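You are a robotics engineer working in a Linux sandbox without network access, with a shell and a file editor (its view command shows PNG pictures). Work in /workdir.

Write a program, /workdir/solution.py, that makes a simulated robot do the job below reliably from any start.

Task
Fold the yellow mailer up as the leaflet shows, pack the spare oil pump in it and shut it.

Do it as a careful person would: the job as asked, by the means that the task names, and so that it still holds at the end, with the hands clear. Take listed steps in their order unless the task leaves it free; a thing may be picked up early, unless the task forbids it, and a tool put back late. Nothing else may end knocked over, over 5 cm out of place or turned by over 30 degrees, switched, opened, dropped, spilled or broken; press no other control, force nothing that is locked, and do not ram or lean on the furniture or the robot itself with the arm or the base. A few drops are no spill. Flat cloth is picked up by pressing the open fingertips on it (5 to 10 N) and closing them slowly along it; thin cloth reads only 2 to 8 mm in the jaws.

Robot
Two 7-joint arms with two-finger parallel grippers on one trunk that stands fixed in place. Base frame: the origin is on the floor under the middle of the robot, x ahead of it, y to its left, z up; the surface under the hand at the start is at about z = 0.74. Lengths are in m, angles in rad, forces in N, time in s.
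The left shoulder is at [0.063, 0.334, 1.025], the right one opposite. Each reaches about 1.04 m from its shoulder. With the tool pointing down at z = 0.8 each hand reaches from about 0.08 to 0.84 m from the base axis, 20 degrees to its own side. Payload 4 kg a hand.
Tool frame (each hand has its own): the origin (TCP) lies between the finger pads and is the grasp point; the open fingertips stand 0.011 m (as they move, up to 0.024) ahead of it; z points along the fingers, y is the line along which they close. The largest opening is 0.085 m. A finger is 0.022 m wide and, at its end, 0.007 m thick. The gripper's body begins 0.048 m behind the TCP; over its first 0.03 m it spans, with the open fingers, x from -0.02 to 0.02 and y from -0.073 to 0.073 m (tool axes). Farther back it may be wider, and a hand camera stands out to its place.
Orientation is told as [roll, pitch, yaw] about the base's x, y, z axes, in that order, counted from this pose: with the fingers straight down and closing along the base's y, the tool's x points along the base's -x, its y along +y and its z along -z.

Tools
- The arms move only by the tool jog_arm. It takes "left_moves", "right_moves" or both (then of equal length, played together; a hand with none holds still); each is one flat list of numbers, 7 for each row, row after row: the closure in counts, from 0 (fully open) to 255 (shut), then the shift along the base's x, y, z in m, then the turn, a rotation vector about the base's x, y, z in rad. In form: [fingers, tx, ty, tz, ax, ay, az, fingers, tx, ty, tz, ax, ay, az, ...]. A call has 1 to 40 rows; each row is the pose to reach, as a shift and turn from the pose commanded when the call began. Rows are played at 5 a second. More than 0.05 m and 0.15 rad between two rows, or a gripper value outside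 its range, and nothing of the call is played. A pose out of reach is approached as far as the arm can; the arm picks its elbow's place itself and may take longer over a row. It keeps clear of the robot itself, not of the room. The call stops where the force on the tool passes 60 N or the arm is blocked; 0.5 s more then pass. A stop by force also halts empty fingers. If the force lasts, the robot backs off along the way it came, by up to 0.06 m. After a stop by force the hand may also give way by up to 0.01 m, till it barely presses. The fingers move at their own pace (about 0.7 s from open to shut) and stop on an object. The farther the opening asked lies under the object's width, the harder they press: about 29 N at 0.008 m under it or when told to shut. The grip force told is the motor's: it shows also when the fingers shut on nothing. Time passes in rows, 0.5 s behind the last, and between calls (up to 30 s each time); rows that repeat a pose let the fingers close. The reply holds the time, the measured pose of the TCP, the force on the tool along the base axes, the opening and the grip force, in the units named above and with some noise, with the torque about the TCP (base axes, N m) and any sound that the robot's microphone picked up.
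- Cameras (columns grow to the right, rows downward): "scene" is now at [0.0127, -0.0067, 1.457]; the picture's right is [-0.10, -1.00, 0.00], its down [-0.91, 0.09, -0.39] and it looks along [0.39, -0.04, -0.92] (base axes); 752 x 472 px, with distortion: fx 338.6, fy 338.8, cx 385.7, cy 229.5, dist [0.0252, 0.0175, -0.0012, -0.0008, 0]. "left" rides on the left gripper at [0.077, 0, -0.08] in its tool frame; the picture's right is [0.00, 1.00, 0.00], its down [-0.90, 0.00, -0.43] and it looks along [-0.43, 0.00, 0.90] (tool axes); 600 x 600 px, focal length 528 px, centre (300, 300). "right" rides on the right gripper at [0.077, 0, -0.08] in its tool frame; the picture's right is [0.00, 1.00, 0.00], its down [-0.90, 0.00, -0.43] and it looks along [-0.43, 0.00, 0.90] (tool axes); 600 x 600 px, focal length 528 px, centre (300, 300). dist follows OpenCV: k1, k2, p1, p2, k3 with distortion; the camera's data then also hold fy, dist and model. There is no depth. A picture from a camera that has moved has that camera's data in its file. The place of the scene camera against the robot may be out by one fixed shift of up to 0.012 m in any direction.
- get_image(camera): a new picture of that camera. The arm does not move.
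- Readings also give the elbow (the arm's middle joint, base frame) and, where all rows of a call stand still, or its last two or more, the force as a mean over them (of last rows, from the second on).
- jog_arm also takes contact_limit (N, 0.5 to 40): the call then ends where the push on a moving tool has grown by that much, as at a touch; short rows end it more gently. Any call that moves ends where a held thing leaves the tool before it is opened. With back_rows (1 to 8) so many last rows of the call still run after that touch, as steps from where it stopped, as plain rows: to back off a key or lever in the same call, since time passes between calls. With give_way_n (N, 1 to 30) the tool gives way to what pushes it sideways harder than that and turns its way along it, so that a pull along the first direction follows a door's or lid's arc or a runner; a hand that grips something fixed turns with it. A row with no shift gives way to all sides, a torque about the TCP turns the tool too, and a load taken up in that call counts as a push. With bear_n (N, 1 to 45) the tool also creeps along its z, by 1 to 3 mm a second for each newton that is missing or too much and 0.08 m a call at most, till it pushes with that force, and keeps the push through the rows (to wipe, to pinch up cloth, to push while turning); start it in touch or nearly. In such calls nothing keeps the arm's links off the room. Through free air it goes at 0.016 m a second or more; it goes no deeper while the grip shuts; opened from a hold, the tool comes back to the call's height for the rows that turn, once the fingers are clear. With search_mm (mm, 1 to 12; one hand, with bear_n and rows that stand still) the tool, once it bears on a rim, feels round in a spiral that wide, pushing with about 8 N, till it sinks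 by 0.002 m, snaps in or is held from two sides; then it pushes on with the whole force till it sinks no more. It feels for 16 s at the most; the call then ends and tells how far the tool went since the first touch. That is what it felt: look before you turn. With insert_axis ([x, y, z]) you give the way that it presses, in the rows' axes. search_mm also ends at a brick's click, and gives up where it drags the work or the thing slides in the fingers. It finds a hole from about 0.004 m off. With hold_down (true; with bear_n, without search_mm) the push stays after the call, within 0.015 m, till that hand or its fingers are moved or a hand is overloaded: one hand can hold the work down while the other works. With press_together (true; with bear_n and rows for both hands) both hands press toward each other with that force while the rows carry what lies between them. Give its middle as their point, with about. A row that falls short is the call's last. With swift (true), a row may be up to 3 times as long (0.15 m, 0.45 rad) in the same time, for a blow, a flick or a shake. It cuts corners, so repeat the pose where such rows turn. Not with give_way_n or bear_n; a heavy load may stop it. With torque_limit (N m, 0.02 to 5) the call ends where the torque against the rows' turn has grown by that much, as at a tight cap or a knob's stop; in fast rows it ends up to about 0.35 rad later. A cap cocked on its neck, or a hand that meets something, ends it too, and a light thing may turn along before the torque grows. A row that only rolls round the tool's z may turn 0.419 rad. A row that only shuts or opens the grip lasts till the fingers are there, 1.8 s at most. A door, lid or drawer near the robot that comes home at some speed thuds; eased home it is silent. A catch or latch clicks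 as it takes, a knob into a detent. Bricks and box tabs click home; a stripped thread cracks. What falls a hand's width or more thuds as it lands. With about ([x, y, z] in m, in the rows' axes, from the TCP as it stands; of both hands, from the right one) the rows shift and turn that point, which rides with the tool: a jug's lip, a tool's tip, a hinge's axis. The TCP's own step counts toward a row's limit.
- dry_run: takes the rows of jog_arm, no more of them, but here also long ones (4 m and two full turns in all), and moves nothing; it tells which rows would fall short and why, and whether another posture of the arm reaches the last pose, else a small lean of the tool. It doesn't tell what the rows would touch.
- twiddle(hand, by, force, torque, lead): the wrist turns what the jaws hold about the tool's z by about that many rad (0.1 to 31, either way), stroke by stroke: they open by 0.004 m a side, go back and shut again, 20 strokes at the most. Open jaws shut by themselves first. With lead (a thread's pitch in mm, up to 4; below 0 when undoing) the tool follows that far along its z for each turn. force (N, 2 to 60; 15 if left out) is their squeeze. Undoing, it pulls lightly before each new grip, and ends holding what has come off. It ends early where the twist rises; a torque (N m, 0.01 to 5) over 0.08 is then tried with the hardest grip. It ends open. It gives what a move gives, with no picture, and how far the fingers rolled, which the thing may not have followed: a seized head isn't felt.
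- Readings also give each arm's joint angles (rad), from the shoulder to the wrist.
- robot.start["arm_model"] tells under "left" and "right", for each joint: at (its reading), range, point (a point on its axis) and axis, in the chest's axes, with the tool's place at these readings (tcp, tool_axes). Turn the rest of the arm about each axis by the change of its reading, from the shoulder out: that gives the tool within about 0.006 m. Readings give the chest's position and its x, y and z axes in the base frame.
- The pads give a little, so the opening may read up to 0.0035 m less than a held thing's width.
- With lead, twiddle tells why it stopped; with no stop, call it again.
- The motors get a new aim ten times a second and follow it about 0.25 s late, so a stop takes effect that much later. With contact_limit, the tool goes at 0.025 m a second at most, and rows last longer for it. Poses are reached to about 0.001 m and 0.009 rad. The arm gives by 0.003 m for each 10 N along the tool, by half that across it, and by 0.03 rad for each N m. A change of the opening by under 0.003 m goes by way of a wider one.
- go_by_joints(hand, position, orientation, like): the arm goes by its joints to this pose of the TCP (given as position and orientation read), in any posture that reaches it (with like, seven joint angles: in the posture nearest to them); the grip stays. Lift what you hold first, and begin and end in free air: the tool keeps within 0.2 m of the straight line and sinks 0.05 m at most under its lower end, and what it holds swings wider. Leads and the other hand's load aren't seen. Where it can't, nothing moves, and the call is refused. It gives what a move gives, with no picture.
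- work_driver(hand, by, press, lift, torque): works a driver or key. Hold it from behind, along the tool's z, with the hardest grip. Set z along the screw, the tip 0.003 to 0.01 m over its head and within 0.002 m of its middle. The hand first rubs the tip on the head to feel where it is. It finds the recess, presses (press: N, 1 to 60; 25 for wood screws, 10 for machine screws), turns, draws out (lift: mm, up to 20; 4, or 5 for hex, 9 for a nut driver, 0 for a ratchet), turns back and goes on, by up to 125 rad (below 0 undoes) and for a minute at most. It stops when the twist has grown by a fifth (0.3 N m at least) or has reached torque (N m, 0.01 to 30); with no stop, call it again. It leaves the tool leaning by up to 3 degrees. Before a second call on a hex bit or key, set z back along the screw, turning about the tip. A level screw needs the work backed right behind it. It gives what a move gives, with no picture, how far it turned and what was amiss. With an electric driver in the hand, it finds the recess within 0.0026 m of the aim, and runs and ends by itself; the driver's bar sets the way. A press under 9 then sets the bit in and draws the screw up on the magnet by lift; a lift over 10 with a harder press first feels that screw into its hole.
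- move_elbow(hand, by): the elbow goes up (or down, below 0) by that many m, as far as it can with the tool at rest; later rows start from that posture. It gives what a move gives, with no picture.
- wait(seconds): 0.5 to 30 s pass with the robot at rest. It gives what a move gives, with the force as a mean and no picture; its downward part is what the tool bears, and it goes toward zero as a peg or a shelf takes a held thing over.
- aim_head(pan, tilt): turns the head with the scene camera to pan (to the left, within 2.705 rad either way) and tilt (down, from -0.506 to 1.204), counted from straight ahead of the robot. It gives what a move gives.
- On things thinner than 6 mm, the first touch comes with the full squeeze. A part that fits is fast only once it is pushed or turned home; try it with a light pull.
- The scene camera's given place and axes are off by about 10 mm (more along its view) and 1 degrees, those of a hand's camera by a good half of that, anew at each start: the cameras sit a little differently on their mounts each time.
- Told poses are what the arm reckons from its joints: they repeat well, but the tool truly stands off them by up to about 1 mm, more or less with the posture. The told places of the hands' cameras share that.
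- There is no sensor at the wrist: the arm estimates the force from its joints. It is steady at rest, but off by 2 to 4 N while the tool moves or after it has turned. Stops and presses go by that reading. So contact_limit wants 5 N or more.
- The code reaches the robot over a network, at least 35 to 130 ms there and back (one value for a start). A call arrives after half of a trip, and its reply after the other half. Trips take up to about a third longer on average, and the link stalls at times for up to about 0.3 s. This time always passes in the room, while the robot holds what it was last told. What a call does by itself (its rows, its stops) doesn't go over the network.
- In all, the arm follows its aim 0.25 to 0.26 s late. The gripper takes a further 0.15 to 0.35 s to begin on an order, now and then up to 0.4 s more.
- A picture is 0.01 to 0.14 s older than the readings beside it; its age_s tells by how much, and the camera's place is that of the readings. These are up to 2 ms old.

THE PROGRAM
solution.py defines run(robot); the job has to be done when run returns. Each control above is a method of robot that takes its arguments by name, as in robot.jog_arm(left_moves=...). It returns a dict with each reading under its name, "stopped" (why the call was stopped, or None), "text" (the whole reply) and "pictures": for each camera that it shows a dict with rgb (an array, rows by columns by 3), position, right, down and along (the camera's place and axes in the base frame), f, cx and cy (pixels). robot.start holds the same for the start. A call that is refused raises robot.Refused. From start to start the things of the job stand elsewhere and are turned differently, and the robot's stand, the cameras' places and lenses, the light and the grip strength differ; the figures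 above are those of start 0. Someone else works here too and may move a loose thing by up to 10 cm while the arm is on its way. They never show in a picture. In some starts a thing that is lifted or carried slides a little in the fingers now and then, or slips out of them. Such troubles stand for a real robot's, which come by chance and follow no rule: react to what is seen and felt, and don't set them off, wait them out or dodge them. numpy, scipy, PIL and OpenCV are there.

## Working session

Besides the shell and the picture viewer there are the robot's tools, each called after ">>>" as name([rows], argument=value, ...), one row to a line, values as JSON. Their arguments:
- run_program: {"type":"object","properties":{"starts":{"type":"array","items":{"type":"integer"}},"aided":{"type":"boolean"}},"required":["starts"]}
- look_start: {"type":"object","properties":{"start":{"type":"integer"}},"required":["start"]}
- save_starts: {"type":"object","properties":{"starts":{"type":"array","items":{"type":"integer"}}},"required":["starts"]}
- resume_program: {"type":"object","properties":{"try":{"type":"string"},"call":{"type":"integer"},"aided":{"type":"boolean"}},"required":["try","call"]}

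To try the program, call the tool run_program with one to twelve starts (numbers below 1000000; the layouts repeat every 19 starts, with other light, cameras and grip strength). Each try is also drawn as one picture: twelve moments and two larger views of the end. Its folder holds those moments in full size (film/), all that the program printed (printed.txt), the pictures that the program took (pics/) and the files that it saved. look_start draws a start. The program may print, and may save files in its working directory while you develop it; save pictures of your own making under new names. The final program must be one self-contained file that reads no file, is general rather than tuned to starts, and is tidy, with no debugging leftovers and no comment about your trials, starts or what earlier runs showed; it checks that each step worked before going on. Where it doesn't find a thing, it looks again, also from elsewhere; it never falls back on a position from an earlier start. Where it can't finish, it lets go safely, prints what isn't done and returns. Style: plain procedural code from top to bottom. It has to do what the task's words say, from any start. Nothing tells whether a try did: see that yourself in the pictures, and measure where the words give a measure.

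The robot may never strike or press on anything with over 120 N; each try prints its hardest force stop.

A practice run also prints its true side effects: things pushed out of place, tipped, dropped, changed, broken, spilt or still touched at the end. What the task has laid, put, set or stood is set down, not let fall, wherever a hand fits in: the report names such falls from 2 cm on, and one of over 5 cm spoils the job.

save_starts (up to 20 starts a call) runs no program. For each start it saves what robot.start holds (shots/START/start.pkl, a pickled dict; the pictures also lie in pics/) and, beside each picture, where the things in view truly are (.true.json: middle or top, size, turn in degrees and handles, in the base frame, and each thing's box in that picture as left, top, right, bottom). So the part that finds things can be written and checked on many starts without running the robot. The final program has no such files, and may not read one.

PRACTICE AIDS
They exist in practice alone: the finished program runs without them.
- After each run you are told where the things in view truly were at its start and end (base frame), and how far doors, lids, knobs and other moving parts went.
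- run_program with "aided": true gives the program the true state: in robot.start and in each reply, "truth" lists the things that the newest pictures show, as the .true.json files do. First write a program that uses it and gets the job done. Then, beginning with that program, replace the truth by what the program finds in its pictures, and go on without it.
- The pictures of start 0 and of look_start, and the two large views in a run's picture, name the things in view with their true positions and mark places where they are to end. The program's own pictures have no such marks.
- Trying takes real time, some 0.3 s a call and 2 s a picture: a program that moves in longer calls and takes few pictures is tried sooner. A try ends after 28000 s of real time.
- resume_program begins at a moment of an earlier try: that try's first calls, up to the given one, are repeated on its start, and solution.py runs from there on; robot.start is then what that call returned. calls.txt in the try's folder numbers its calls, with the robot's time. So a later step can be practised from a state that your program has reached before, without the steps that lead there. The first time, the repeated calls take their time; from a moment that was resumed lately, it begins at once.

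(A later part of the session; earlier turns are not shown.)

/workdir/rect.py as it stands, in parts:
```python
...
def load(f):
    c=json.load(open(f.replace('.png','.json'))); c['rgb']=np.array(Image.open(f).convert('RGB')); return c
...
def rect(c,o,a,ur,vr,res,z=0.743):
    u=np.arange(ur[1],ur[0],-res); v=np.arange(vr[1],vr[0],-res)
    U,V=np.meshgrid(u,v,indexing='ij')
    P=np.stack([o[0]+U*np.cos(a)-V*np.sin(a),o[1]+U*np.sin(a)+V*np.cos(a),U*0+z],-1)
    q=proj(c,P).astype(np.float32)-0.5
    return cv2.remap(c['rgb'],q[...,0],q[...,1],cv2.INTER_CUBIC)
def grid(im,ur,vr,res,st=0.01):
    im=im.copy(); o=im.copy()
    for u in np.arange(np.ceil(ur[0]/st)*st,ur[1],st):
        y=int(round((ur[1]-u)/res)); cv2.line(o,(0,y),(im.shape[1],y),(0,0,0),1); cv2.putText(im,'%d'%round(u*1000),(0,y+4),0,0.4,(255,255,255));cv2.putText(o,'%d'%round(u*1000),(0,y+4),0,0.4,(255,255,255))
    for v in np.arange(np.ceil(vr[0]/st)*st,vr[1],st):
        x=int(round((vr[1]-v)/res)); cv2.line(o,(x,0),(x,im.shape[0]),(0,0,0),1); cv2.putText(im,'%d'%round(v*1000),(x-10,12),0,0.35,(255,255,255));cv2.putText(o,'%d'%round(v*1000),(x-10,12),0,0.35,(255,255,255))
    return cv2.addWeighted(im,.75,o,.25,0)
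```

```bash
cd /workdir && cat model.py && cat pr.sh && cat rect.py && cat mont.py && cat solution.py | tail -80
```

```text
import numpy as np
from scipy.spatial.transform import Rotation as Rot
D=np.radians
def rv(v): return Rot.from_rotvec(v).as_matrix()
def A(*x): return np.array(x,float)
EAR=[(59,85),(59,135),(62,138.3),(93,138.3),(107,112),(109,85)]
WING=[(114.5,77),(116,85),(120,93),(127,101.5),(138,110),(150,117.5),(162,123.5),(199,123.5),(215,77)]
def sym(h): return h+[(u,-v) for u,v in h[::-1]]
PAN={'base':(None,(0,0),(1,0),sym([(-56.5,88.5),(56.5,88.5)])),
 'fw':('base',(-56.5,0),(0,1),sym([(-56.5,85.5),(-111.3,85.5)])),
 'bw':('base',(56.5,0),(0,-1),sym([(56.5,85.5),(111.5,85.5)])),
 'lid':('bw',(111.5,0),(0,-1),sym([(111.5,77),(221,77)])),
 'tf':('lid',(220.5,0),(0,-1),sym([(220.5,72.5),(250.5,72.5),(264.6,66.6),(270.5,52.5)]))}
for n,s in (('l',1),('r',-1)):
    m=lambda P,k=1:[(k*u,s*v) for u,v in P]
    PAN[n+'fe']=('fw',(0,s*85),(s,0),m(EAR,-1)); PAN[n+'be']=('bw',(0,s*85),(s,0),m(EAR))
    PAN[n+'lw']=('lid',(0,s*77),(s,0),m(WING))
    PAN[n+'ow']=('base',(0,s*88.5),(s,0),m([(-58,88.5),(58,88.5),(58,144),(-58,144)]))
    PAN[n+'wt']=(n+'ow',(0,s*143.7),(s,0),m([(-55,143.7),(55,143.7),(55,150),(-55,150)]))
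    PAN[n+'iw']=(n+'wt',(0,s*150),(s,0),m([(-55,150),(55,150),(51,204),(-51,204)]))
def frames(ang):
    F={}
    for n,(par,p,ax,_) in PAN.items():
        if par is None: F[n]=(np.eye(3),A(0,0,1.5)); continue
        R=rv(D(ang.get(n,0))*A(*ax,0)); p=A(*p,0); Rp,tp=F[par]
        F[n]=(Rp@R,tp+Rp@(p-R@p))
    return F
def polydist(q,P):
    P=np.array(P,float); E=np.roll(P,-1,0)-P
    d=q[:,None]-P[None]; t=np.clip((d*E).sum(-1)/(E*E).sum(-1),0,1)
    dist=np.linalg.norm(d-t[...,None]*E,axis=-1).min(1)
    cr=E[None,:,0]*d[...,1]-E[None,:,1]*d[...,0]
    return np.where((cr>0).all(1)|(cr<0).all(1),0,dist)
def box(x,y,h,st=4):
    g=[np.linspace(a,b,max(2,int(abs(b-a)/st)+1)) for a,b in (x,y,h)]
    P=np.stack(np.meshgrid(*g,indexing='ij'),-1); m=np.ones(P.shape[:3],bool); m[1:-1,1:-1,1:-1]=False
    return P[m]
def link(p,q,r,xw):
    p=A(*p);q=A(*q);L=np.linalg.norm(q-p);e=(q-p)/L;n=A(-e[1],e[0]);B=box((-xw,xw),(-r,r),(-r*.8,L+r*.8))
    return np.c_[B[:,0],p+B[:,1:2]*n+B[:,2:3]*e]
def cyl(r,h0,h1):
    a,h=np.meshgrid(np.linspace(0,6.283,40),np.arange(h0,h1,6)); return np.c_[r*np.cos(a.ravel()),r*np.sin(a.ravel()),h.ravel()]
def reach_mm(gap): return np.sqrt(57.5**2-(gap/2-5.5)**2)-33.2
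def hand(gap):
    t=-reach_mm(gap); y=gap/2; f=gap/85; parts={}
    for s,n in ((1,'+'),(-1,'-')):
        k=A(1,s,1)
        parts['pad'+n]=box((-11,11),(y,y+6.5),(t,t+37),3)*k
        parts['back'+n]=box((-7.5,7.5),(y+6.5,y+12.5),(t+6,t+39),3)*k
        parts['link'+n]=np.r_[link((y+7,t+43),(y+23,t+48),5.5,13.5),link((y+23,t+48),(55+8*f,61+24*f),5,17),link((y+7,t+55),(13,76),6,19),link((55+8*f,61+24*f),(30,82),6,10)]*k
    parts['palm']=np.r_[box((-15,15),(-20,20),(48,60)),box((-15,15),(-40,40),(65,95))]
    parts['wrist']=np.r_[cyl(38,95,290),cyl(48,290,350)]
    parts['conn']=box((-54,-30),(-15,15),(80,118),5)
    parts['cam']=np.r_[box((62,92),(-15,15),(80,110),5),box((38,62),(-5,5),(102,120),5)]
    parts['vis']=box((38,80),(-45,45),(135,160),6)
    return {n:P*A(1,1,-1) for n,P in parts.items()}
R0=np.diag([-1.,1,-1])
def turn(a,b,yaw): return rv([0,D(a),0])@rv([-D(b),0,0])@rv([0,0,D(yaw)])@R0
def placed(tip,ab,gap=0,off=(0,0,0)):
    R=turn(*ab); p=A(*tip)-R@(A(0,0,reach_mm(gap))+A(*off))
    return {n:P@R.T+p for n,P in hand(gap).items()}
def clear(H,ang,lim=12,skip=()):
    out=[];F=frames(ang)
    for hn,P in H.items():
        if P[:,2].min()<lim+3 and not hn.startswith(('pad','back')): out.append((P[:,2].min()-3,hn,'table'))
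        for n,(R,t) in F.items():
            q=(P-t)@R; m=np.abs(q[:,2])<lim+2
            if not m.any() or (n,hn[:-1]) in skip or (n=='base' and hn[:-1] in('pad','back')): continue
            d=np.hypot(polydist(q[m,:2],PAN[n][3]),q[m,2]).min()-1.5
            if d<lim: out.append((d,hn,n))
    return ' '.join('%s/%s:%.0f'%(a,b,d) for d,a,b in sorted(out))
def handhand(H1,H2):
    from scipy.spatial import cKDTree
    T=cKDTree(np.vstack(list(H2.values())))
    return min((round(T.query(P)[0].min()),n) for n,P in H1.items())
R=$(ls -d runs/* | tail -1); echo $R; grep -v '^$' $R/printed.txt | sed "$1"
import json,numpy as np,cv2
from PIL import Image
def load(f):
    c=json.load(open(f.replace('.png','.json'))); c['rgb']=np.array(Image.open(f).convert('RGB')); return c
def proj(c,P):
    d=P-np.array(c['position']); z=d@np.array(c['along'])
    x=d@np.array(c['right'])/z; y=d@np.array(c['down'])/z
    if 'dist' in c:
        k1,k2,p1,p2,k3=c['dist']; r=x*x+y*y; s=1+k1*r+k2*r*r+k3*r**3
        x,y=x*s+2*p1*x*y+p2*(r+2*x*x), y*s+p1*(r+2*y*y)+2*p2*x*y
    return np.stack([c['cx']+c['f']*x,c['cy']+c.get('fy',c['f'])*y],-1)
def rect(c,o,a,ur,vr,res,z=0.743):
    u=np.arange(ur[1],ur[0],-res); v=np.arange(vr[1],vr[0],-res)
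    U,V=np.meshgrid(u,v,indexing='ij')
    P=np.stack([o[0]+U*np.cos(a)-V*np.sin(a),o[1]+U*np.sin(a)+V*np.cos(a),U*0+z],-1)
    q=proj(c,P).astype(np.float32)-0.5
    return cv2.remap(c['rgb'],q[...,0],q[...,1],cv2.INTER_CUBIC)
def grid(im,ur,vr,res,st=0.01):
    im=im.copy(); o=im.copy()
    for u in np.arange(np.ceil(ur[0]/st)*st,ur[1],st):
        y=int(round((ur[1]-u)/res)); cv2.line(o,(0,y),(im.shape[1],y),(0,0,0),1); cv2.putText(im,'%d'%round(u*1000),(0,y+4),0,0.4,(255,255,255));cv2.putText(o,'%d'%round(u*1000),(0,y+4),0,0.4,(255,255,255))
    for v in np.arange(np.ceil(vr[0]/st)*st,vr[1],st):
        x=int(round((vr[1]-v)/res)); cv2.line(o,(x,0),(x,im.shape[0]),(0,0,0),1); cv2.putText(im,'%d'%round(v*1000),(x-10,12),0,0.35,(255,255,255));cv2.putText(o,'%d'%round(v*1000),(x-10,12),0,0.35,(255,255,255))
    return cv2.addWeighted(im,.75,o,.25,0)
import sys
from PIL import Image
def mont(out,files,cols=3,rot=0,scale=1):
    ims=[Image.open(f).convert('RGB') for f in files]
    if rot: ims=[i.rotate(rot) for i in ims]
    if scale!=1: ims=[i.resize((int(i.width*scale),int(i.height*scale)),Image.LANCZOS) for i in ims]
    w=max(i.width for i in ims);h=max(i.height for i in ims)
    M=Image.new('RGB',(w*min(cols,len(ims)),h*((len(ims)+cols-1)//cols)))
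    for j,im in enumerate(ims): M.paste(im,((j%cols)*w,(j//cols)*h))
    M.save(out)
if __name__=='__main__':
    mont(sys.argv[1],sys.argv[5:],int(sys.argv[2]),int(sys.argv[3]),float(sys.argv[4]))
    p=S.o+S.Q@(np.array(tip,float)/1000)-Rw@(A(0,0,reach(g))+np.array(off)/1000)
    return (p,Rw,g)
def cur(h): return (S.p[h],S.R[h],S.g[h])
def move(left=None,right=None,v=0.03,w=0.12,hold=0,**kw):
    ways={h:x for h,x in zip(HANDS,(left,right)) if x is not None}
    ways={h:(x if isinstance(x,list) else [x]) for h,x in ways.items()}
    K=max(len(x) for x in ways.values())
    rows={h:[] for h in ways}; at={h:cur(h) for h in ways}
    for k in range(K):
        to={h:x[min(k,len(x)-1)] for h,x in ways.items()}
        dw={h:Rot.from_matrix(to[h][1]@at[h][1].T).as_rotvec() for h in ways}
        n=int(max(max(1,np.ceil(np.linalg.norm(to[h][0]-at[h][0])/v),np.ceil(np.linalg.norm(dw[h])/w)) for h in ways))
        for h in ways:
            for i in range(1,n+1):
                f=i/n; rows[h].append((at[h][0]+f*(to[h][0]-at[h][0]),rv(f*dw[h])@at[h][1],at[h][2]+f*(to[h][2]-at[h][2])))
        at=to
    for h in ways: rows[h]+=[rows[h][-1]]*hold
    N=len(next(iter(rows.values())))
    i=0
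    while i<N:
        j=min(i+40,N)
        for h in ways:
            for k in range(i,j):
                if Rot.from_matrix(rows[h][k][1]@S.R[h].T).magnitude()>2.9: j=k;break
        a={h+'_moves':[float(x) for p,R,g in rows[h][i:j] for x in (round(g),*(p-S.p[h]),*Rot.from_matrix(R@S.R[h].T).as_rotvec())] for h in ways}
        r=note(S.robot.jog_arm(**a,**kw))
        for h in ways: S.p[h],S.R[h],S.g[h]=rows[h][j-1]
        extra=[l for l in r['text'].split('\n') if not any(l.startswith(k) for k in r if k not in('stopped','text'))]
        if extra: print('   TEXT',extra)
        if r['stopped']:
            for h in ways: S.p[h]=np.array(r[h+'_position']);S.R[h]=rpy2R(r[h+'_orientation'])
            return r
        i=j
    return r
def tipM(h):
    r=S.last; R=rpy2R(r[h+'_orientation']); g=255*(1-r[h+'_finger_gap']/0.085)
    return np.round(1000*S.Q.T@(np.array(r[h+'_position'])+R@A(0,0,reach(g))-S.o),1)
def pic(c): return note(S.robot.get_image(camera=c))
def wait(s): return note(S.robot.wait(seconds=s))
def gapof(g): return np.interp(g,[0,50,100,150,200,230,240,255],[85.2,68.4,52.3,35.3,18.5,8.4,5.5,0])
def gfor(gap): return float(np.interp(-gap,-A(85.2,68.4,52.3,35.3,18.5,8.4,5.5,0),[0,50,100,150,200,230,240,255]))
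def ptM(h,off=(0,0,0)):
    r=S.last; R=rpy2R(r[h+'_orientation']); g=255*(1-r[h+'_finger_gap']/0.085)
    return np.round(1000*S.Q.T@(np.array(r[h+'_position'])+R@(A(0,0,reach(g))+np.array(off)/1000)-S.o),1)
def run(robot):
    init(robot)
    note(robot.aim_head(pan=0.3,tilt=1.0)); pic('scene')
    truth_frame()
    RL=Ry(20)@Rx(-25)@Rz(-90)
    RR=Ry(-6)@Rz(-90)
    g=100; off=(0,-gapof(g)/2,0); V=-30
    move(left=W((24,V,120),RL),right=W((-120,V,120),RR,g,off))
    move(left=W((24,V,15),RL),right=W((-116,V,10),RR,g,off))
    move(left=W((24,V,-7),RL),right=W((-116,V,-0.5),RR,g,off),v=0.005); log('R'); print(ptM('right',off))
    L=W((19,V,-7),RL)
    way=[W((u,V,0),RR,g,off) for u in (-111,-106,-102,-100)]
    for a in (4,9,15,22,29,36,43,50):
        r=54.5; e=11*np.cos(D(a))
        way.append(W((-56.5-r*np.cos(D(a))+e,V,0+(r-3)*np.sin(D(a))),RR,g,off))
    move(left=L,right=way);log('lift');print(ptM('right',off))
    move(right=[W((-100,V,38),RR,g,off),W((-120,V,35),RR,g,off)],v=0.005); log('rel')
    move(left=W((22,V,-5),RL))
    truth_frame(); log('')
    RR=Ry(-30)
    move(right=W((-135,V,50),RR,255))
    def at(a,r=42):
        h=A(-56.5,V,1.5); d=A(-np.cos(D(a)),0,np.sin(D(a))); n=A(-np.sin(D(a)),0,-np.cos(D(a)))
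        P=h+54*d+1.5*n+12*(RR@A(0,0,-1)) if a<60 else h+r*d+1.5*n
        P[2]=max(P[2],12)
        return W(P,RR,255,(-11,0,0))
    move(right=W((-130,V,13),RR,255,(-11,0,0)))
    lo=20
    for top,T in ((115,0),(115,10),(115,30),(115,90),(137,0),(137,10),(137,30),(137,90)):
        move(right=[at(a) for a in np.arange(lo,top+1,(top-lo)/12)],v=0.01)
        while T>0: wait(min(T,30)); T-=30
        log('to%d'%top)
        lo=45
        move(right=[at(a) for a in np.arange(top,lo-1,-10)],v=0.01); wait(2); log('rel')
    wait(30);log('wait');wait(30);wait(30);wait(30);log('wait')
    print('\n'*3000)
```

View /workdir/start0/pics/000_scene.png

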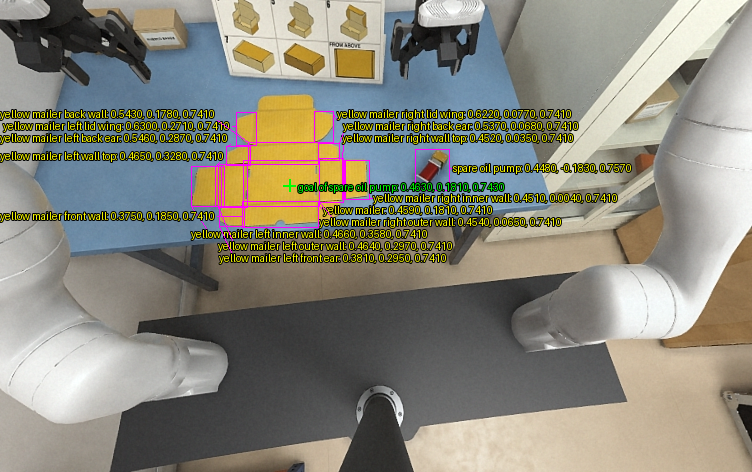

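```bash
cd /workdir && ls v runs runs/003_start0/pics; cat shots/0/pics/*scene*.true.json | head -c 5000
```

```text
runs:
002_start5
003_start0
004_start0
005_start0
006_start0
007_start0
008_start0
009_start0
010_start0
011_start0
012_start0
013_start0
014_start0

runs/003_start0/pics:
000_left.json
000_left.png
000_right.json
000_right.png
000_scene.json
000_scene.png
005_left.json
005_left.png
007_left.json
007_left.png
009_left.json
009_left.png
011_left.json
011_left.png
014_left.json
014_left.png
016_left.json
016_left.png
018_left.json
018_left.png
021_left.json
021_left.png
023_left.json
023_left.png
025_left.json
025_left.png
028_left.json
028_left.png

v:
a.png
b.png
m0.png
m12.png
m18.png
m6.png
{"time_s": 0.0, "things": [{"name": "yellow mailer", "centre": [0.459, 0.181, 0.741], "size": [0.176, 0.113, 0.003], "yaw": -92.0, "tilt": 0, "foot_top_z": [0.74, 0.743], "box": [243, 160, 319, 206]}, {"name": "spare oil pump", "centre": [0.448, -0.183, 0.757], "size": [0.11, 0.034, 0.034], "yaw": 137.0, "tilt": 0, "foot_top_z": [0.74, 0.774], "box": [415, 149, 449, 190]}, {"name": "yellow mailer inside", "top": [0.463, 0.181, 0.743], "size": [0.132, 0.086], "yaw": -92.0}, {"name": "yellow mailer left inner wall", "centre": [0.466, 0.358, 0.741], "handles": [[0.467, 0.378, 0.741]], "moves": "turns", "axis": [1.0, -0.04, 0.0], "pivot": [0.465, 0.331, 0.741], "now": 0.0, "shut_open": [90.0, 0.0], "box": [191, 166, 221, 206]}, {"name": "yellow mailer left wall top", "centre": [0.465, 0.328, 0.741], "moves": "turns", "axis": [1.0, -0.04, 0.0], "pivot": [0.465, 0.325, 0.741], "now": 0.0, "shut_open": [90.0, 0.0], "box": [215, 166, 224, 206]}, {"name": "yellow mailer left outer wall", "centre": [0.464, 0.297, 0.741], "moves": "turns", "axis": [1.0, -0.04, 0.0], "pivot": [0.462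, 0.27, 0.741], "now": -0.0, "shut_open": [90.0, 0.0], "box": [218, 164, 247, 207]}, {"name": "yellow mailer right inner wall", "centre": [0.451, 0.004, 0.741], "handles": [[0.45, -0.015, 0.741]], "moves": "turns", "axis": [-1.0, 0.04, 0.0], "pivot": [0.452, 0.031, 0.741], "now": 0.0, "shut_open": [90.0, 0.0], "box": [344, 160, 369, 199]}, {"name": "yellow mailer left back ear", "centre": [0.546, 0.287, 0.741], "handles": [[0.543, 0.307, 0.741]], "moves": "turns", "axis": [1.0, -0.04, 0.0], "pivot": [0.547, 0.263, 0.741], "now": 0.0, "shut_open": [90.0, 0.0], "box": [226, 146, 250, 165]}, {"name": "yellow mailer right wall top", "centre": [0.452, 0.035, 0.741], "moves": "turns", "axis": [-1.0, 0.04, 0.0], "pivot": [0.452, 0.038, 0.741], "now": 0.0, "shut_open": [90.0, 0.0], "box": [342, 160, 345, 199]}, {"name": "yellow mailer left front ear", "centre": [0.381, 0.295, 0.741], "handles": [[0.385, 0.314, 0.741]], "moves": "turns", "axis": [1.0, -0.04, 0.0], "pivot": [0.378, 0.27, 0.741], "now": -0.0, "shut_open": [90.0, 0.0], "box": [219, 206, 244, 226]}, {"name": "yellow mailer left lid wing", "centre": [0.63, 0.271, 0.741], "handles": [[0.643, 0.289, 0.741]], "moves": "turns", "axis": [1.0, -0.04, 0.0], "pivot": [0.627, 0.251, 0.741], "now": 0.0, "shut_open": [90.0, 0.0], "box": [236, 112, 256, 145]}, {"name": "yellow mailer right back ear", "centre": [0.537, 0.068, 0.741], "handles": [[0.532, 0.049, 0.741]], "moves": "turns", "axis": [-1.0, 0.04, 0.0], "pivot": [0.54, 0.093, 0.741], "now": 0.0, "shut_open": [90.0, 0.0], "box": [318, 143, 339, 160]}, {"name": "yellow mailer right outer wall", "centre": [0.454, 0.065, 0.741], "moves": "turns", "axis": [-1.0, 0.04, 0.0], "pivot": [0.455, 0.093, 0.741], "now": -0.0, "shut_open": [90.0, 0.0], "box": [319, 158, 343, 202]}, {"name":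 "yellow mailer back wall", "centre": [0.543, 0.178, 0.741], "moves": "turns", "axis": [-0.04, -1.0, 0.0], "pivot": [0.515, 0.179, 0.741], "now": -0.0, "shut_open": [90.0, 0.0], "box": [248, 142, 318, 164]}, {"name": "yellow mailer right lid wing", "centre": [0.622, 0.077, 0.741], "handles": [[0.633, 0.059, 0.741]], "moves": "turns", "axis": [-1.0, 0.04, 0.0], "pivot": [0.62, 0.097, 0.741], "now": 0.0, "shut_open": [90.0, 0.0], "box": [314, 111, 333, 142]}, {"name": "yellow mailer front wall", "centre": [0.375, 0.185, 0.741], "moves": "turns", "axis": [0.04, 1.0, 0.0], "pivot": [0.402, 0.184, 0.741], "now": 0.0, "shut_open": [90.0, 0.0], "box": [242, 201, 318, 227]}]}
```

```bash
cd /workdir && python3 mont.py v/a.png 2 0 0.9 runs/003_start0/pics/021_left.png runs/003_start0/pics/023_left.png runs/003_start0/pics/025_left.png runs/003_start0/pics/028_left.png; python3 mont.py v/b.png 3 0 0.8 runs/003_start0/pics/005_left.png runs/003_start0/pics/007_left.png runs/003_start0/pics/009_left.png runs/003_start0/pics/011_left.png runs/003_start0/pics/014_left.png runs/003_start0/pics/016_left.png
```

```text
(no output)
```

View /workdir/v/a.png

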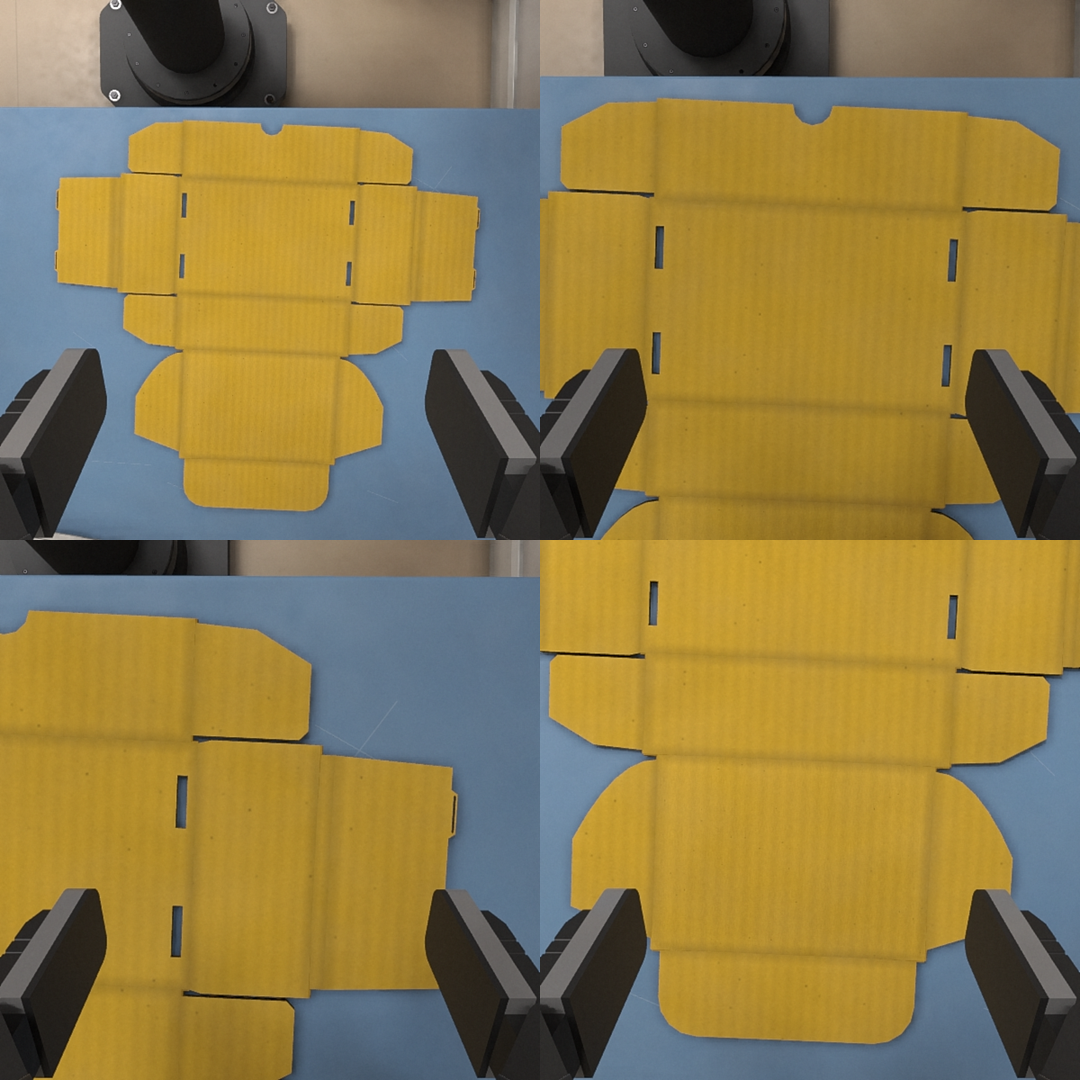

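View /workdir/v/b.png

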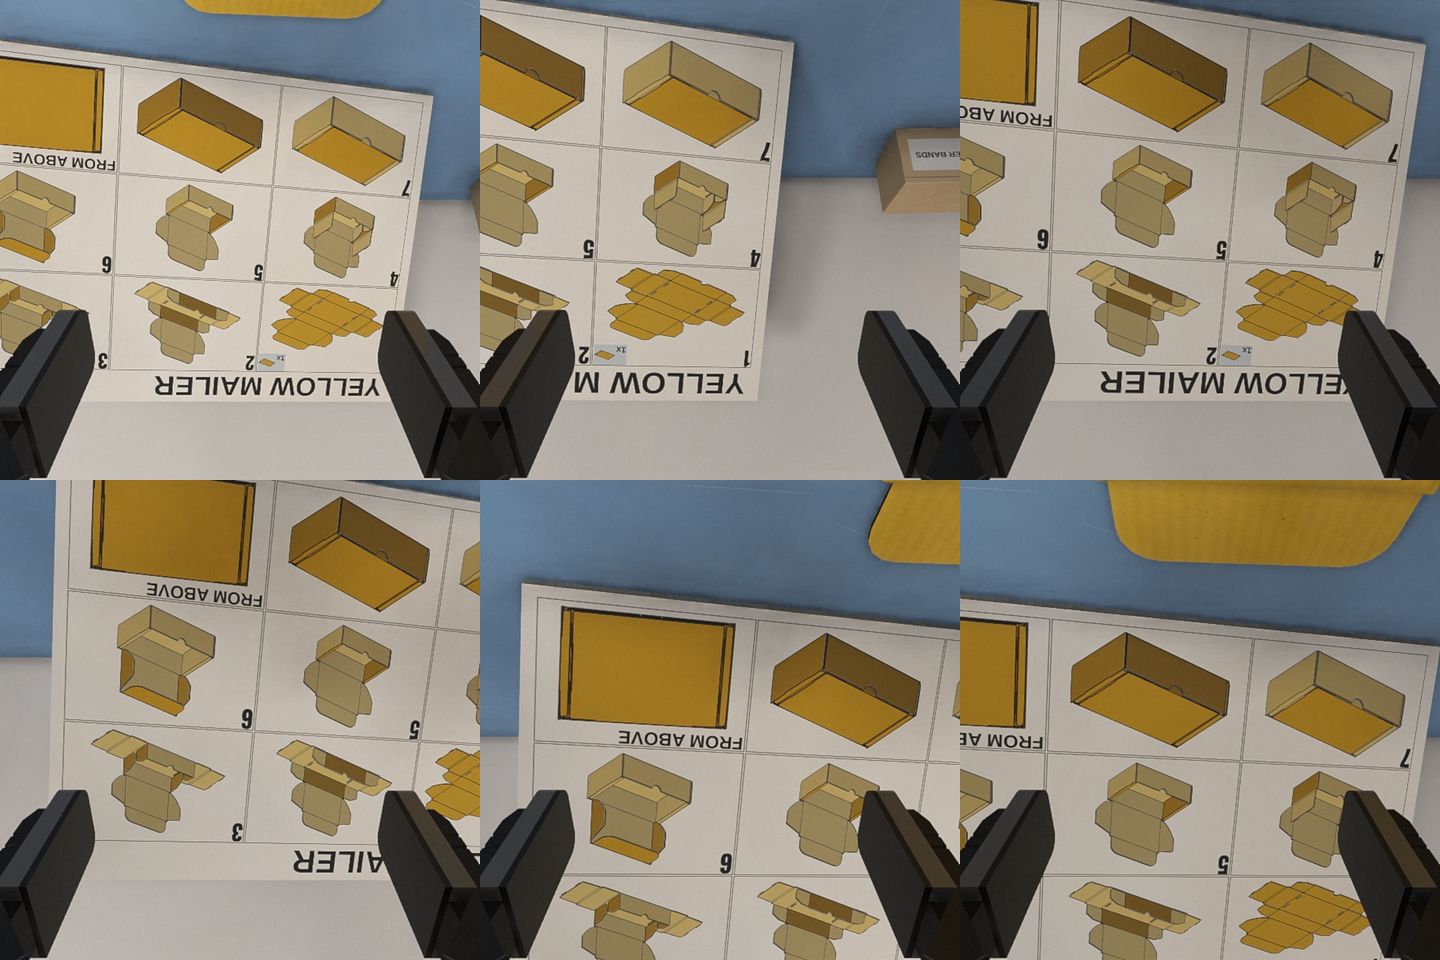

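```bash
cd /workdir && cat > top.py <<'E'
import pickle,numpy as np,cv2,glob,json
from rect import *
ims=[]
for k in range(19):
    c=load(glob.glob('shots/%d/pics/*scene.png'%k)[0])
    ur,vr,res=(0.05,0.95),(-0.6,0.7),0.0035
    im=rect(c,(0,0),0,ur,vr,res,0.74)
    im=grid(im,ur,vr,res,0.1)
    cv2.putText(im,str(k),(im.shape[1]-40,im.shape[0]-10),0,0.8,(255,0,0),2)
    ims.append(im)
ims.append(ims[0]*0)
M=np.vstack([np.hstack(ims[i*4:i*4+4]) for i in range(5)])
Image.fromarray(M).save('v/a.png')
E
python3 top.py
```

```text
(no output)
```

View /workdir/v/a.png

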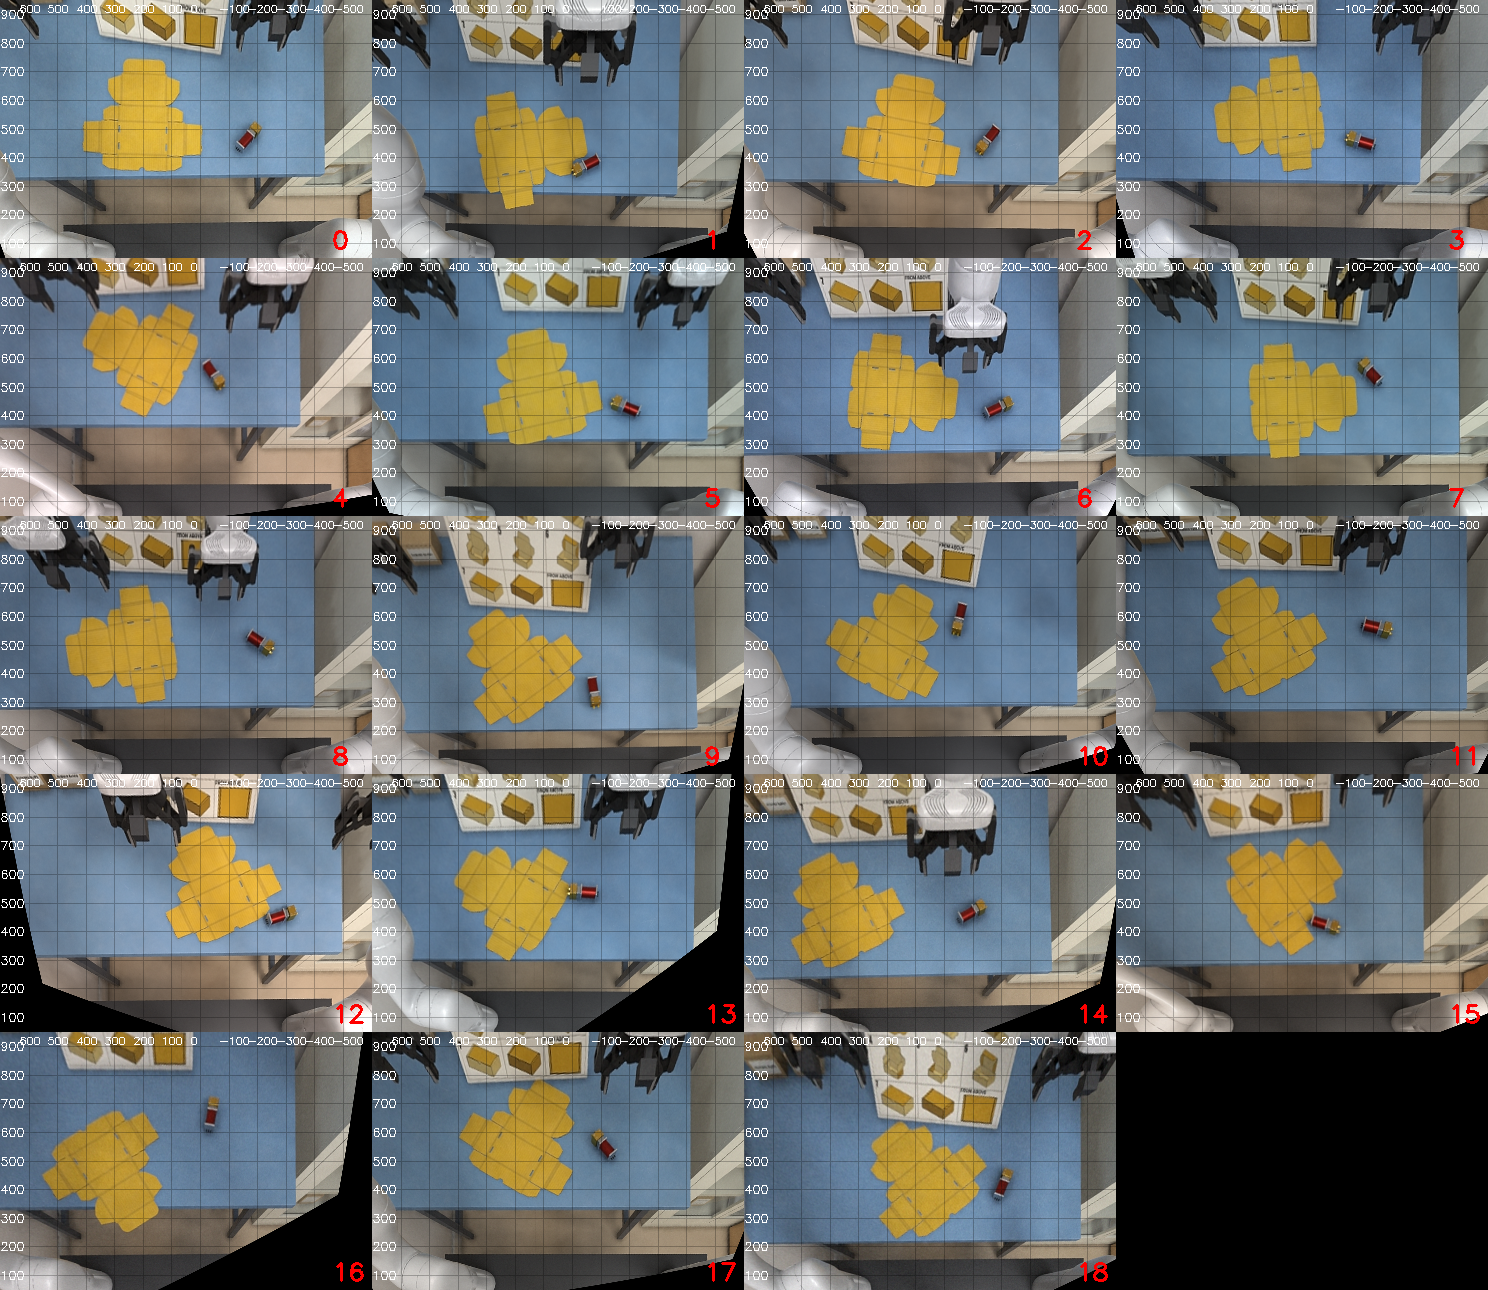

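```bash
cd /workdir && python3 -c "
import pickle
for k in (0,5,12):
    s=pickle.load(open('shots/%d/start.pkl'%k,'rb'))
    if k==0:
        for h in ('left','right'):
            print(h); 
            m=s['arm_model'][h]
            print(m)
        print([k for k in s]); print(s['text'][:3000])
    print(s['left_position'],s['left_orientation'],s['left_joint angles'],s['right_position'],s['right_orientation'],s['right_joint angles'])
"
```

```text
left
{'at': [0.59865, 0.49201, 1.09624, 1.51355, -0.44017, 1.40307, -2.61939], 'range': [[-3.05433, 3.05433], [-2.19911, 2.19911], [-3.05433, 3.05433], [0.03491, 2.53073], [-3.05433, 3.05433], [-2.04204, 2.04204], [-3.05433, 3.05433]], 'point': [[0.06, 0.33, -0.1284], [0.063, 0.3344, 0.0], [0.1487, 0.2837, 0.1854], [0.2333, 0.2225, 0.3682], [0.414, 0.3198, 0.3311], [0.5046, 0.3717, 0.3136], [0.505, 0.3717, 0.1462]], 'axis': [[0.0, 0.0, -1.0], [0.5636, 0.8261, 0.0], [0.3902, -0.2662, 0.8814], [-0.3902, 0.8193, 0.4202], [0.8549, 0.4918, -0.1651], [-0.4986, 0.8668, -0.0001], [0.0018, 0.0009, -1.0]], 'slides': [False, False, False, False, False, False, False], 'tcp': [0.5052, 0.3718, 0.0041], 'tool_axes': [[-1.0, 0.0002, -0.0018], [0.0002, 1.0, 0.0009], [0.0018, 0.0009, -1.0]]}
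right
{'at': [-0.09093, 0.59795, -0.77423, 1.40394, 0.42202, 1.30655, 2.43945], 'range': [[-3.05433, 3.05433], [-2.19911, 2.19911], [-3.05433, 3.05433], [0.03491, 2.53073], [-3.05433, 3.05433], [-2.04204, 2.04204], [-3.05433, 3.05433]], 'point': [[0.06, -0.33, -0.1284], [0.0595, -0.3354, 0.0], [0.1769, -0.3525, 0.1739], [0.2916, -0.3583, 0.3503], [0.4417, -0.2231, 0.2987], [0.5196, -0.1568, 0.2712], [0.5199, -0.1567, 0.1037]], 'axis': [[0.0, 0.0, 1.0], [0.0908, 0.9959, 0.0], [-0.5606, 0.0511, -0.8265], [-0.5106, 0.7644, 0.3936], [-0.736, -0.6253, 0.2595], [-0.6479, 0.7617, -0.0022], [-0.0028, 0.0006, 1.0]], 'slides': [False, False, False, False, False, False, False], 'tcp': [0.5203, -0.1568, -0.0383], 'tool_axes': [[-1.0, -0.0027, -0.0028], [-0.0027, 1.0, -0.0006], [0.0028, -0.0006, -1.0]]}
['stopped', 'text', 'clock', 'left_position', 'left_orientation', 'left_wrist_force', 'left_torque', 'left_finger_gap', 'left_grip_force', 'left_joint angles', 'left_elbow', 'right_position', 'right_orientation', 'right_wrist_force', 'right_torque', 'right_finger_gap', 'right_grip_force', 'right_joint angles', 'right_elbow', 'chest position', 'chest axes', 'head pan, tilt', 'pictures', 'arm_model']
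clock: 0.0
left_position: [0.5054, 0.3716, 1.029]
left_orientation: [0.002, -0.002, 0.0]
left_wrist_force: [0.0, 0.0, 0.0]
left_torque: [0.0, 0.0, 0.0]
left_finger_gap: 0.0852
left_grip_force: 0.1
left_joint angles: [0.599, 0.492, 1.096, 1.513, -0.44, 1.403, -2.62]
left_elbow: [0.2328, 0.222, 1.3929]
right_position: [0.5203, -0.1568, 0.9864]
right_orientation: [0.0, -0.003, 0.002]
right_wrist_force: [0.0, 0.0, 0.0]
right_torque: [0.0, 0.0, 0.0]
right_finger_gap: 0.0852
right_grip_force: 0.1
right_joint angles: [-0.091, 0.599, -0.775, 1.403, 0.422, 1.307, 2.44]
right_elbow: [0.291, -0.358, 1.3751]
chest position: [-0.0001, 0.0001, 1.0249]
chest axes: [[1.0, -0.0002, 0.0], [0.0002, 1.0, 0.0], [0.0, 0.0, 1.0]]
head pan, tilt: [-0.098, 1.166]
[0.5054, 0.3716, 1.029] [0.002, -0.002, 0.0] [0.599, 0.492, 1.096, 1.513, -0.44, 1.403, -2.62] [0.5203, -0.1568, 0.9864] [0.0, -0.003, 0.002] [-0.091, 0.599, -0.775, 1.403, 0.422, 1.307, 2.44]
[0.5313, 0.3333, 0.9826] [0.002, 0.0, 0.0] [0.504, 0.515, 0.812, 1.527, -0.384, 1.265, -2.784] [0.5059, -0.1981, 0.9775] [0.0, 0.0, 0.0] [-0.248, 0.578, -0.873, 1.515, 0.456, 1.264, 2.457]
[0.4521, 0.0861, 1.038] [0.002, 0.0, -0.004] [0.25, 0.419, -0.468, 1.4, 0.19, 1.367, 2.423] [0.4957, -0.3834, 0.9778] [0.001, 0.0, 0.002] [0.489, 0.471, 0.916, 1.648, -0.394, 1.22, -2.628]
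```

```bash
cd /workdir
cat > core.py <<'E'
import numpy as np
import cv2
from types import SimpleNamespace
from scipy.spatial.transform import Rotation

HANDS = ('left', 'right')
DOWN = np.diag([-1.0, 1.0, -1.0])
S = SimpleNamespace()


class Failed(Exception):
    pass


def vec(*x):
    return np.array(x, float)


def rot(v):
    """Rotation matrix of a rotation vector in degrees."""
    return Rotation.from_rotvec(np.radians(v)).as_matrix()


def cos(a):
    return np.cos(np.radians(a))


def sin(a):
    return np.sin(np.radians(a))


def wrap(a):
    return (a + 180) % 360 - 180


# ---------------------------------------------------------------- arms
# A pose is [x, y, z of the TCP, lean towards x, lean towards y, yaw, opening].

def axes(pose):
    return rot([-pose[4], pose[3], 0]) @ rot([0, 0, pose[5]]) @ DOWN


def tip_reach(gap):
    """How far the fingertips stand ahead of the TCP."""
    return np.sqrt(57.5 ** 2 - (gap / 2 - 5.5) ** 2) - 33.2


def counts(gap):
    return round(float(np.interp(gap, [0, 5.5, 8.4, 18.5, 35.3, 52.3, 68.4, 85.2], [255, 240, 230, 200, 150, 100, 50, 0])))


def measured(hand):
    turn = Rotation.from_euler('xyz', S.reply[hand + '_orientation']).as_matrix()
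    up = turn[:, 2]
    lean = up[:2] / max(np.hypot(*up[:2]), 1e-9) * np.degrees(np.arccos(min(up[2], 1)))
    twist = rot([lean[1], -lean[0], 0]) @ turn
    yaw = np.degrees(np.arctan2(twist[1, 0], twist[0, 0]))
    near = S.pose[hand][5]
    place = 1000 * vec(*S.reply[hand + '_position']) - vec(0, 0, S.table)
    return vec(*place, *lean, near + wrap(yaw - near), 1000 * S.reply[hand + '_finger_gap'])


def at(tip, lean=(0, 0), yaw=0, gap=0, off=(0, 0, 0)):
    """Pose with the point `off` (tool axes, from between the fingertips) at `tip`; all in the mailer's frame."""
    turn = rot([0, 0, S.frame[2]]) @ np.diag([1, S.mirror, 1])
    pose = vec(0, 0, 0, *(turn @ vec(*lean, 0))[:2], (S.frame[2] + S.mirror * yaw) % 360, gap)
    point = vec(off[0], S.mirror * off[1], off[2] + tip_reach(gap))
    pose[:3] = vec(*S.frame[:2], 0) + turn @ vec(*tip) - axes(pose) @ point
    return pose


def move(ways, step=25, turn=7, hold=0, **options):
    """Takes each hand of `ways` through its poses, the hands keeping pace with each other."""
    ways = {hand: np.atleast_2d(way) for hand, way in ways.items()}
    rows = {hand: [S.pose[hand]] for hand in ways}
    for k in range(max(map(len, ways.values()))):
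        goals = {hand: way[min(k, len(way) - 1)] for hand, way in ways.items()}
        spans = [goals[hand] - rows[hand][-1] for hand in ways]
        n = max(max(np.linalg.norm(d[:3]) / step, np.linalg.norm(d[3:6]) / turn, 1) for d in spans)
        for hand in ways:
            rows[hand] += list(np.linspace(rows[hand][-1], goals[hand], int(np.ceil(n)) + 1)[1:])
    rows = {hand: r[1:] + r[-1:] * hold for hand, r in rows.items()}
    while any(rows.values()):
        n = 40
        for hand, r in rows.items():
            far = [k for k, pose in enumerate(r[:n]) if np.linalg.norm(pose[3:6] - S.pose[hand][3:6]) > 165]
            n = min([n] + far)
        call = {}
        for hand, r in rows.items():
            back = axes(S.pose[hand]).T
            call[hand + '_moves'] = [float(x) for pose in r[:n] for x in (
                counts(pose[6]), *(pose[:3] - S.pose[hand][:3]) / 1000,
                *Rotation.from_matrix(axes(pose) @ back).as_rotvec())]
        note(S.robot.jog_arm(**call, **options))
        for hand, r in rows.items():
            S.pose[hand] = r[:n][-1]
            rows[hand] = r[n:]
        if S.reply['stopped']:
            for hand in rows:
                S.pose[hand] = vec(*measured(hand)[:6], S.pose[hand][6])
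            return False
    return True


def note(reply):
    S.reply = {**S.reply, **reply}
    return reply


def wait(seconds):
    note(S.robot.wait(seconds=seconds))


def begin(robot):
    S.robot, S.reply, S.table, S.mirror, S.pose = robot, dict(robot.start), 740.0, 1, {}
    for hand in HANDS:
        wound = S.reply[hand + '_joint angles'][6] * (-1 if hand == 'left' else 1)
        S.pose[hand] = vec(0, 0, 0, 0, 0, 180 + np.degrees(wound), 0)
        S.pose[hand] = measured(hand)


def raised(pose, z):
    return vec(*pose[:2], max(z, pose[2]), *pose[3:])


def drawn_back(pose, by):
    return pose - by * vec(*axes(pose)[:, 2], 0, 0, 0, 0)


def up(pose, by):
    return pose + vec(0, 0, by, 0, 0, 0, 0)


def rest_pose(hand):
    return vec(430, 380 if hand == 'left' else -200, 290, 0, 0, 180, 0)


def on_card(u, v, lean=(0, 0), yaw=0, gap=0, z=3.0):
    """Pose whose fingertips just touch the level z."""
    pose = at((u, v, z), lean, yaw, gap)
    down = axes(pose)[2]
    return up(pose, 9 * abs(down[0]) + (gap / 2 + 6) * abs(down[1]))


def force(hand):
    return vec(*S.reply[hand + '_wrist_force'])
E
cat > dev.py <<'E'


# ---- dev
TR = {}
_note = note
def note(r):
    for t in r.get('truth', []): TR[t['name'].replace('yellow mailer ', '')] = t
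    if r.get('stopped'): print('   STOPPED', r['stopped'])
    if 'left_position' in r:
        extra = [l for l in r['text'].split('\n') if not any(l.startswith(k) for k in r if k not in ('stopped', 'text'))]
        if extra: print('   TEXT', extra)
    return _note(r)
def short(n): return ''.join(w[0] for w in n.split()) if n != 'lid' else 'lid'
def cur_truth(): return {t['name'].replace('yellow mailer ', ''): t for t in S.reply.get('truth', [])}
def tip_of(h, off=(0, 0, 0)):
    p = measured(h); q = p[:3] + axes(p) @ (vec(*off) + vec(0, 0, tip_reach(p[6]))) - vec(*S.frame[:2], 0)
    return np.round(rot([0, 0, -S.frame[2]]) @ q, 1).tolist()
def fm(h): return np.round(rot([0, 0, -S.frame[2]]) @ force(h)).astype(int).tolist()
def log(tag=''):
    cur = cur_truth()
    s = ' '.join('%s=%.0f' % (short(n), t['now']) for n, t in sorted(cur.items()) if 'now' in t and abs(t['now']) > 0.7)
    m = cur.get('yellow mailer'); f = true_frame()
    d = f is not None and np.round([*(rot([0, 0, -S.frame[2]])[:2, :2] @ (f[:2] - S.frame[:2])), wrap(f[2] - S.frame[2])], 1).tolist()
    print('%-8s t=%.0f' % (tag, S.reply['clock']), s, '| d', d, 'tilt', m and m['tilt'], '| L', fm('left'), 'R', fm('right'))
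def true_frame():
    T = cur_truth()
    if 'yellow mailer' not in T: return None
    m = T['yellow mailer']; c = [m['centre']]; ang = [m['yaw'] + 90]
    P = {n: vec(*T[n]['pivot']) for n in ('left outer wall', 'right outer wall', 'front wall', 'back wall') if n in T}
    for a, b in (('left outer wall', 'right outer wall'), ('front wall', 'back wall')):
        if a in P and b in P: c.append((P[a] + P[b]) / 2)
    for a, b in (('left inner wall', 'right inner wall'), ('left wall top', 'right wall top'), ('left outer wall', 'right outer wall')):
        if a in T and b in T:
            d = vec(*T[a]['pivot']) - vec(*T[b]['pivot']); ang.append(np.degrees(np.arctan2(-d[0], d[1])))
    return vec(*1000 * np.mean(c, 0)[:2], ang[0] + np.mean([wrap(a - ang[0]) for a in ang]))
def pic(c): return note(S.robot.get_image(camera=c))
def locate():
    pic('scene'); S.frame = true_frame(); print('frame', np.round(S.frame, 1))
    S.angles = {short(n): t['now'] for n, t in cur_truth().items() if 'now' in t}
def joints(): print('   J', S.reply['left_joint angles'], S.reply['right_joint angles'], 'elbows', S.reply['left_elbow'], S.reply['right_elbow'])
def run(robot):
    begin(robot)
    try: main()
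    finally: print('\n' * 3000)
E
echo 'cat core.py steps.py dev.py main.py > solution.py; python3 -m py_compile solution.py' > mk.sh
echo > steps.py
cat > main.py <<'E'
def main():
    note(S.robot.aim_head(pan=0.15, tilt=1.05))
    move({h: rest_pose(h) for h in HANDS}, 40, 8); joints()
    locate()
    h='left'
    for depth,dy in ((2,20),(4,20),(8,20)):
        yaw = 180-S.frame[2]
        p = on_card(0, 0, yaw=yaw, gap=85)
        move({h: [up(p, 60), up(p, 5)]}, 40)
        move({h: up(p, -depth)}, 3, hold=2); log('press'); print(tip_of(h))
        q = up(p, -depth) + vec(0,0,0,0,0,dy,0)
        move({h: q}, 5, 3); log('turn')
        q = q + vec(-15,-15,0,0,0,0,0)
        move({h: q}, 5, 3); log('shift')
        move({h: up(q,30)}); log('up')
        S.frame=true_frame()
E
sh mk.sh
```

```text
(no output)
```

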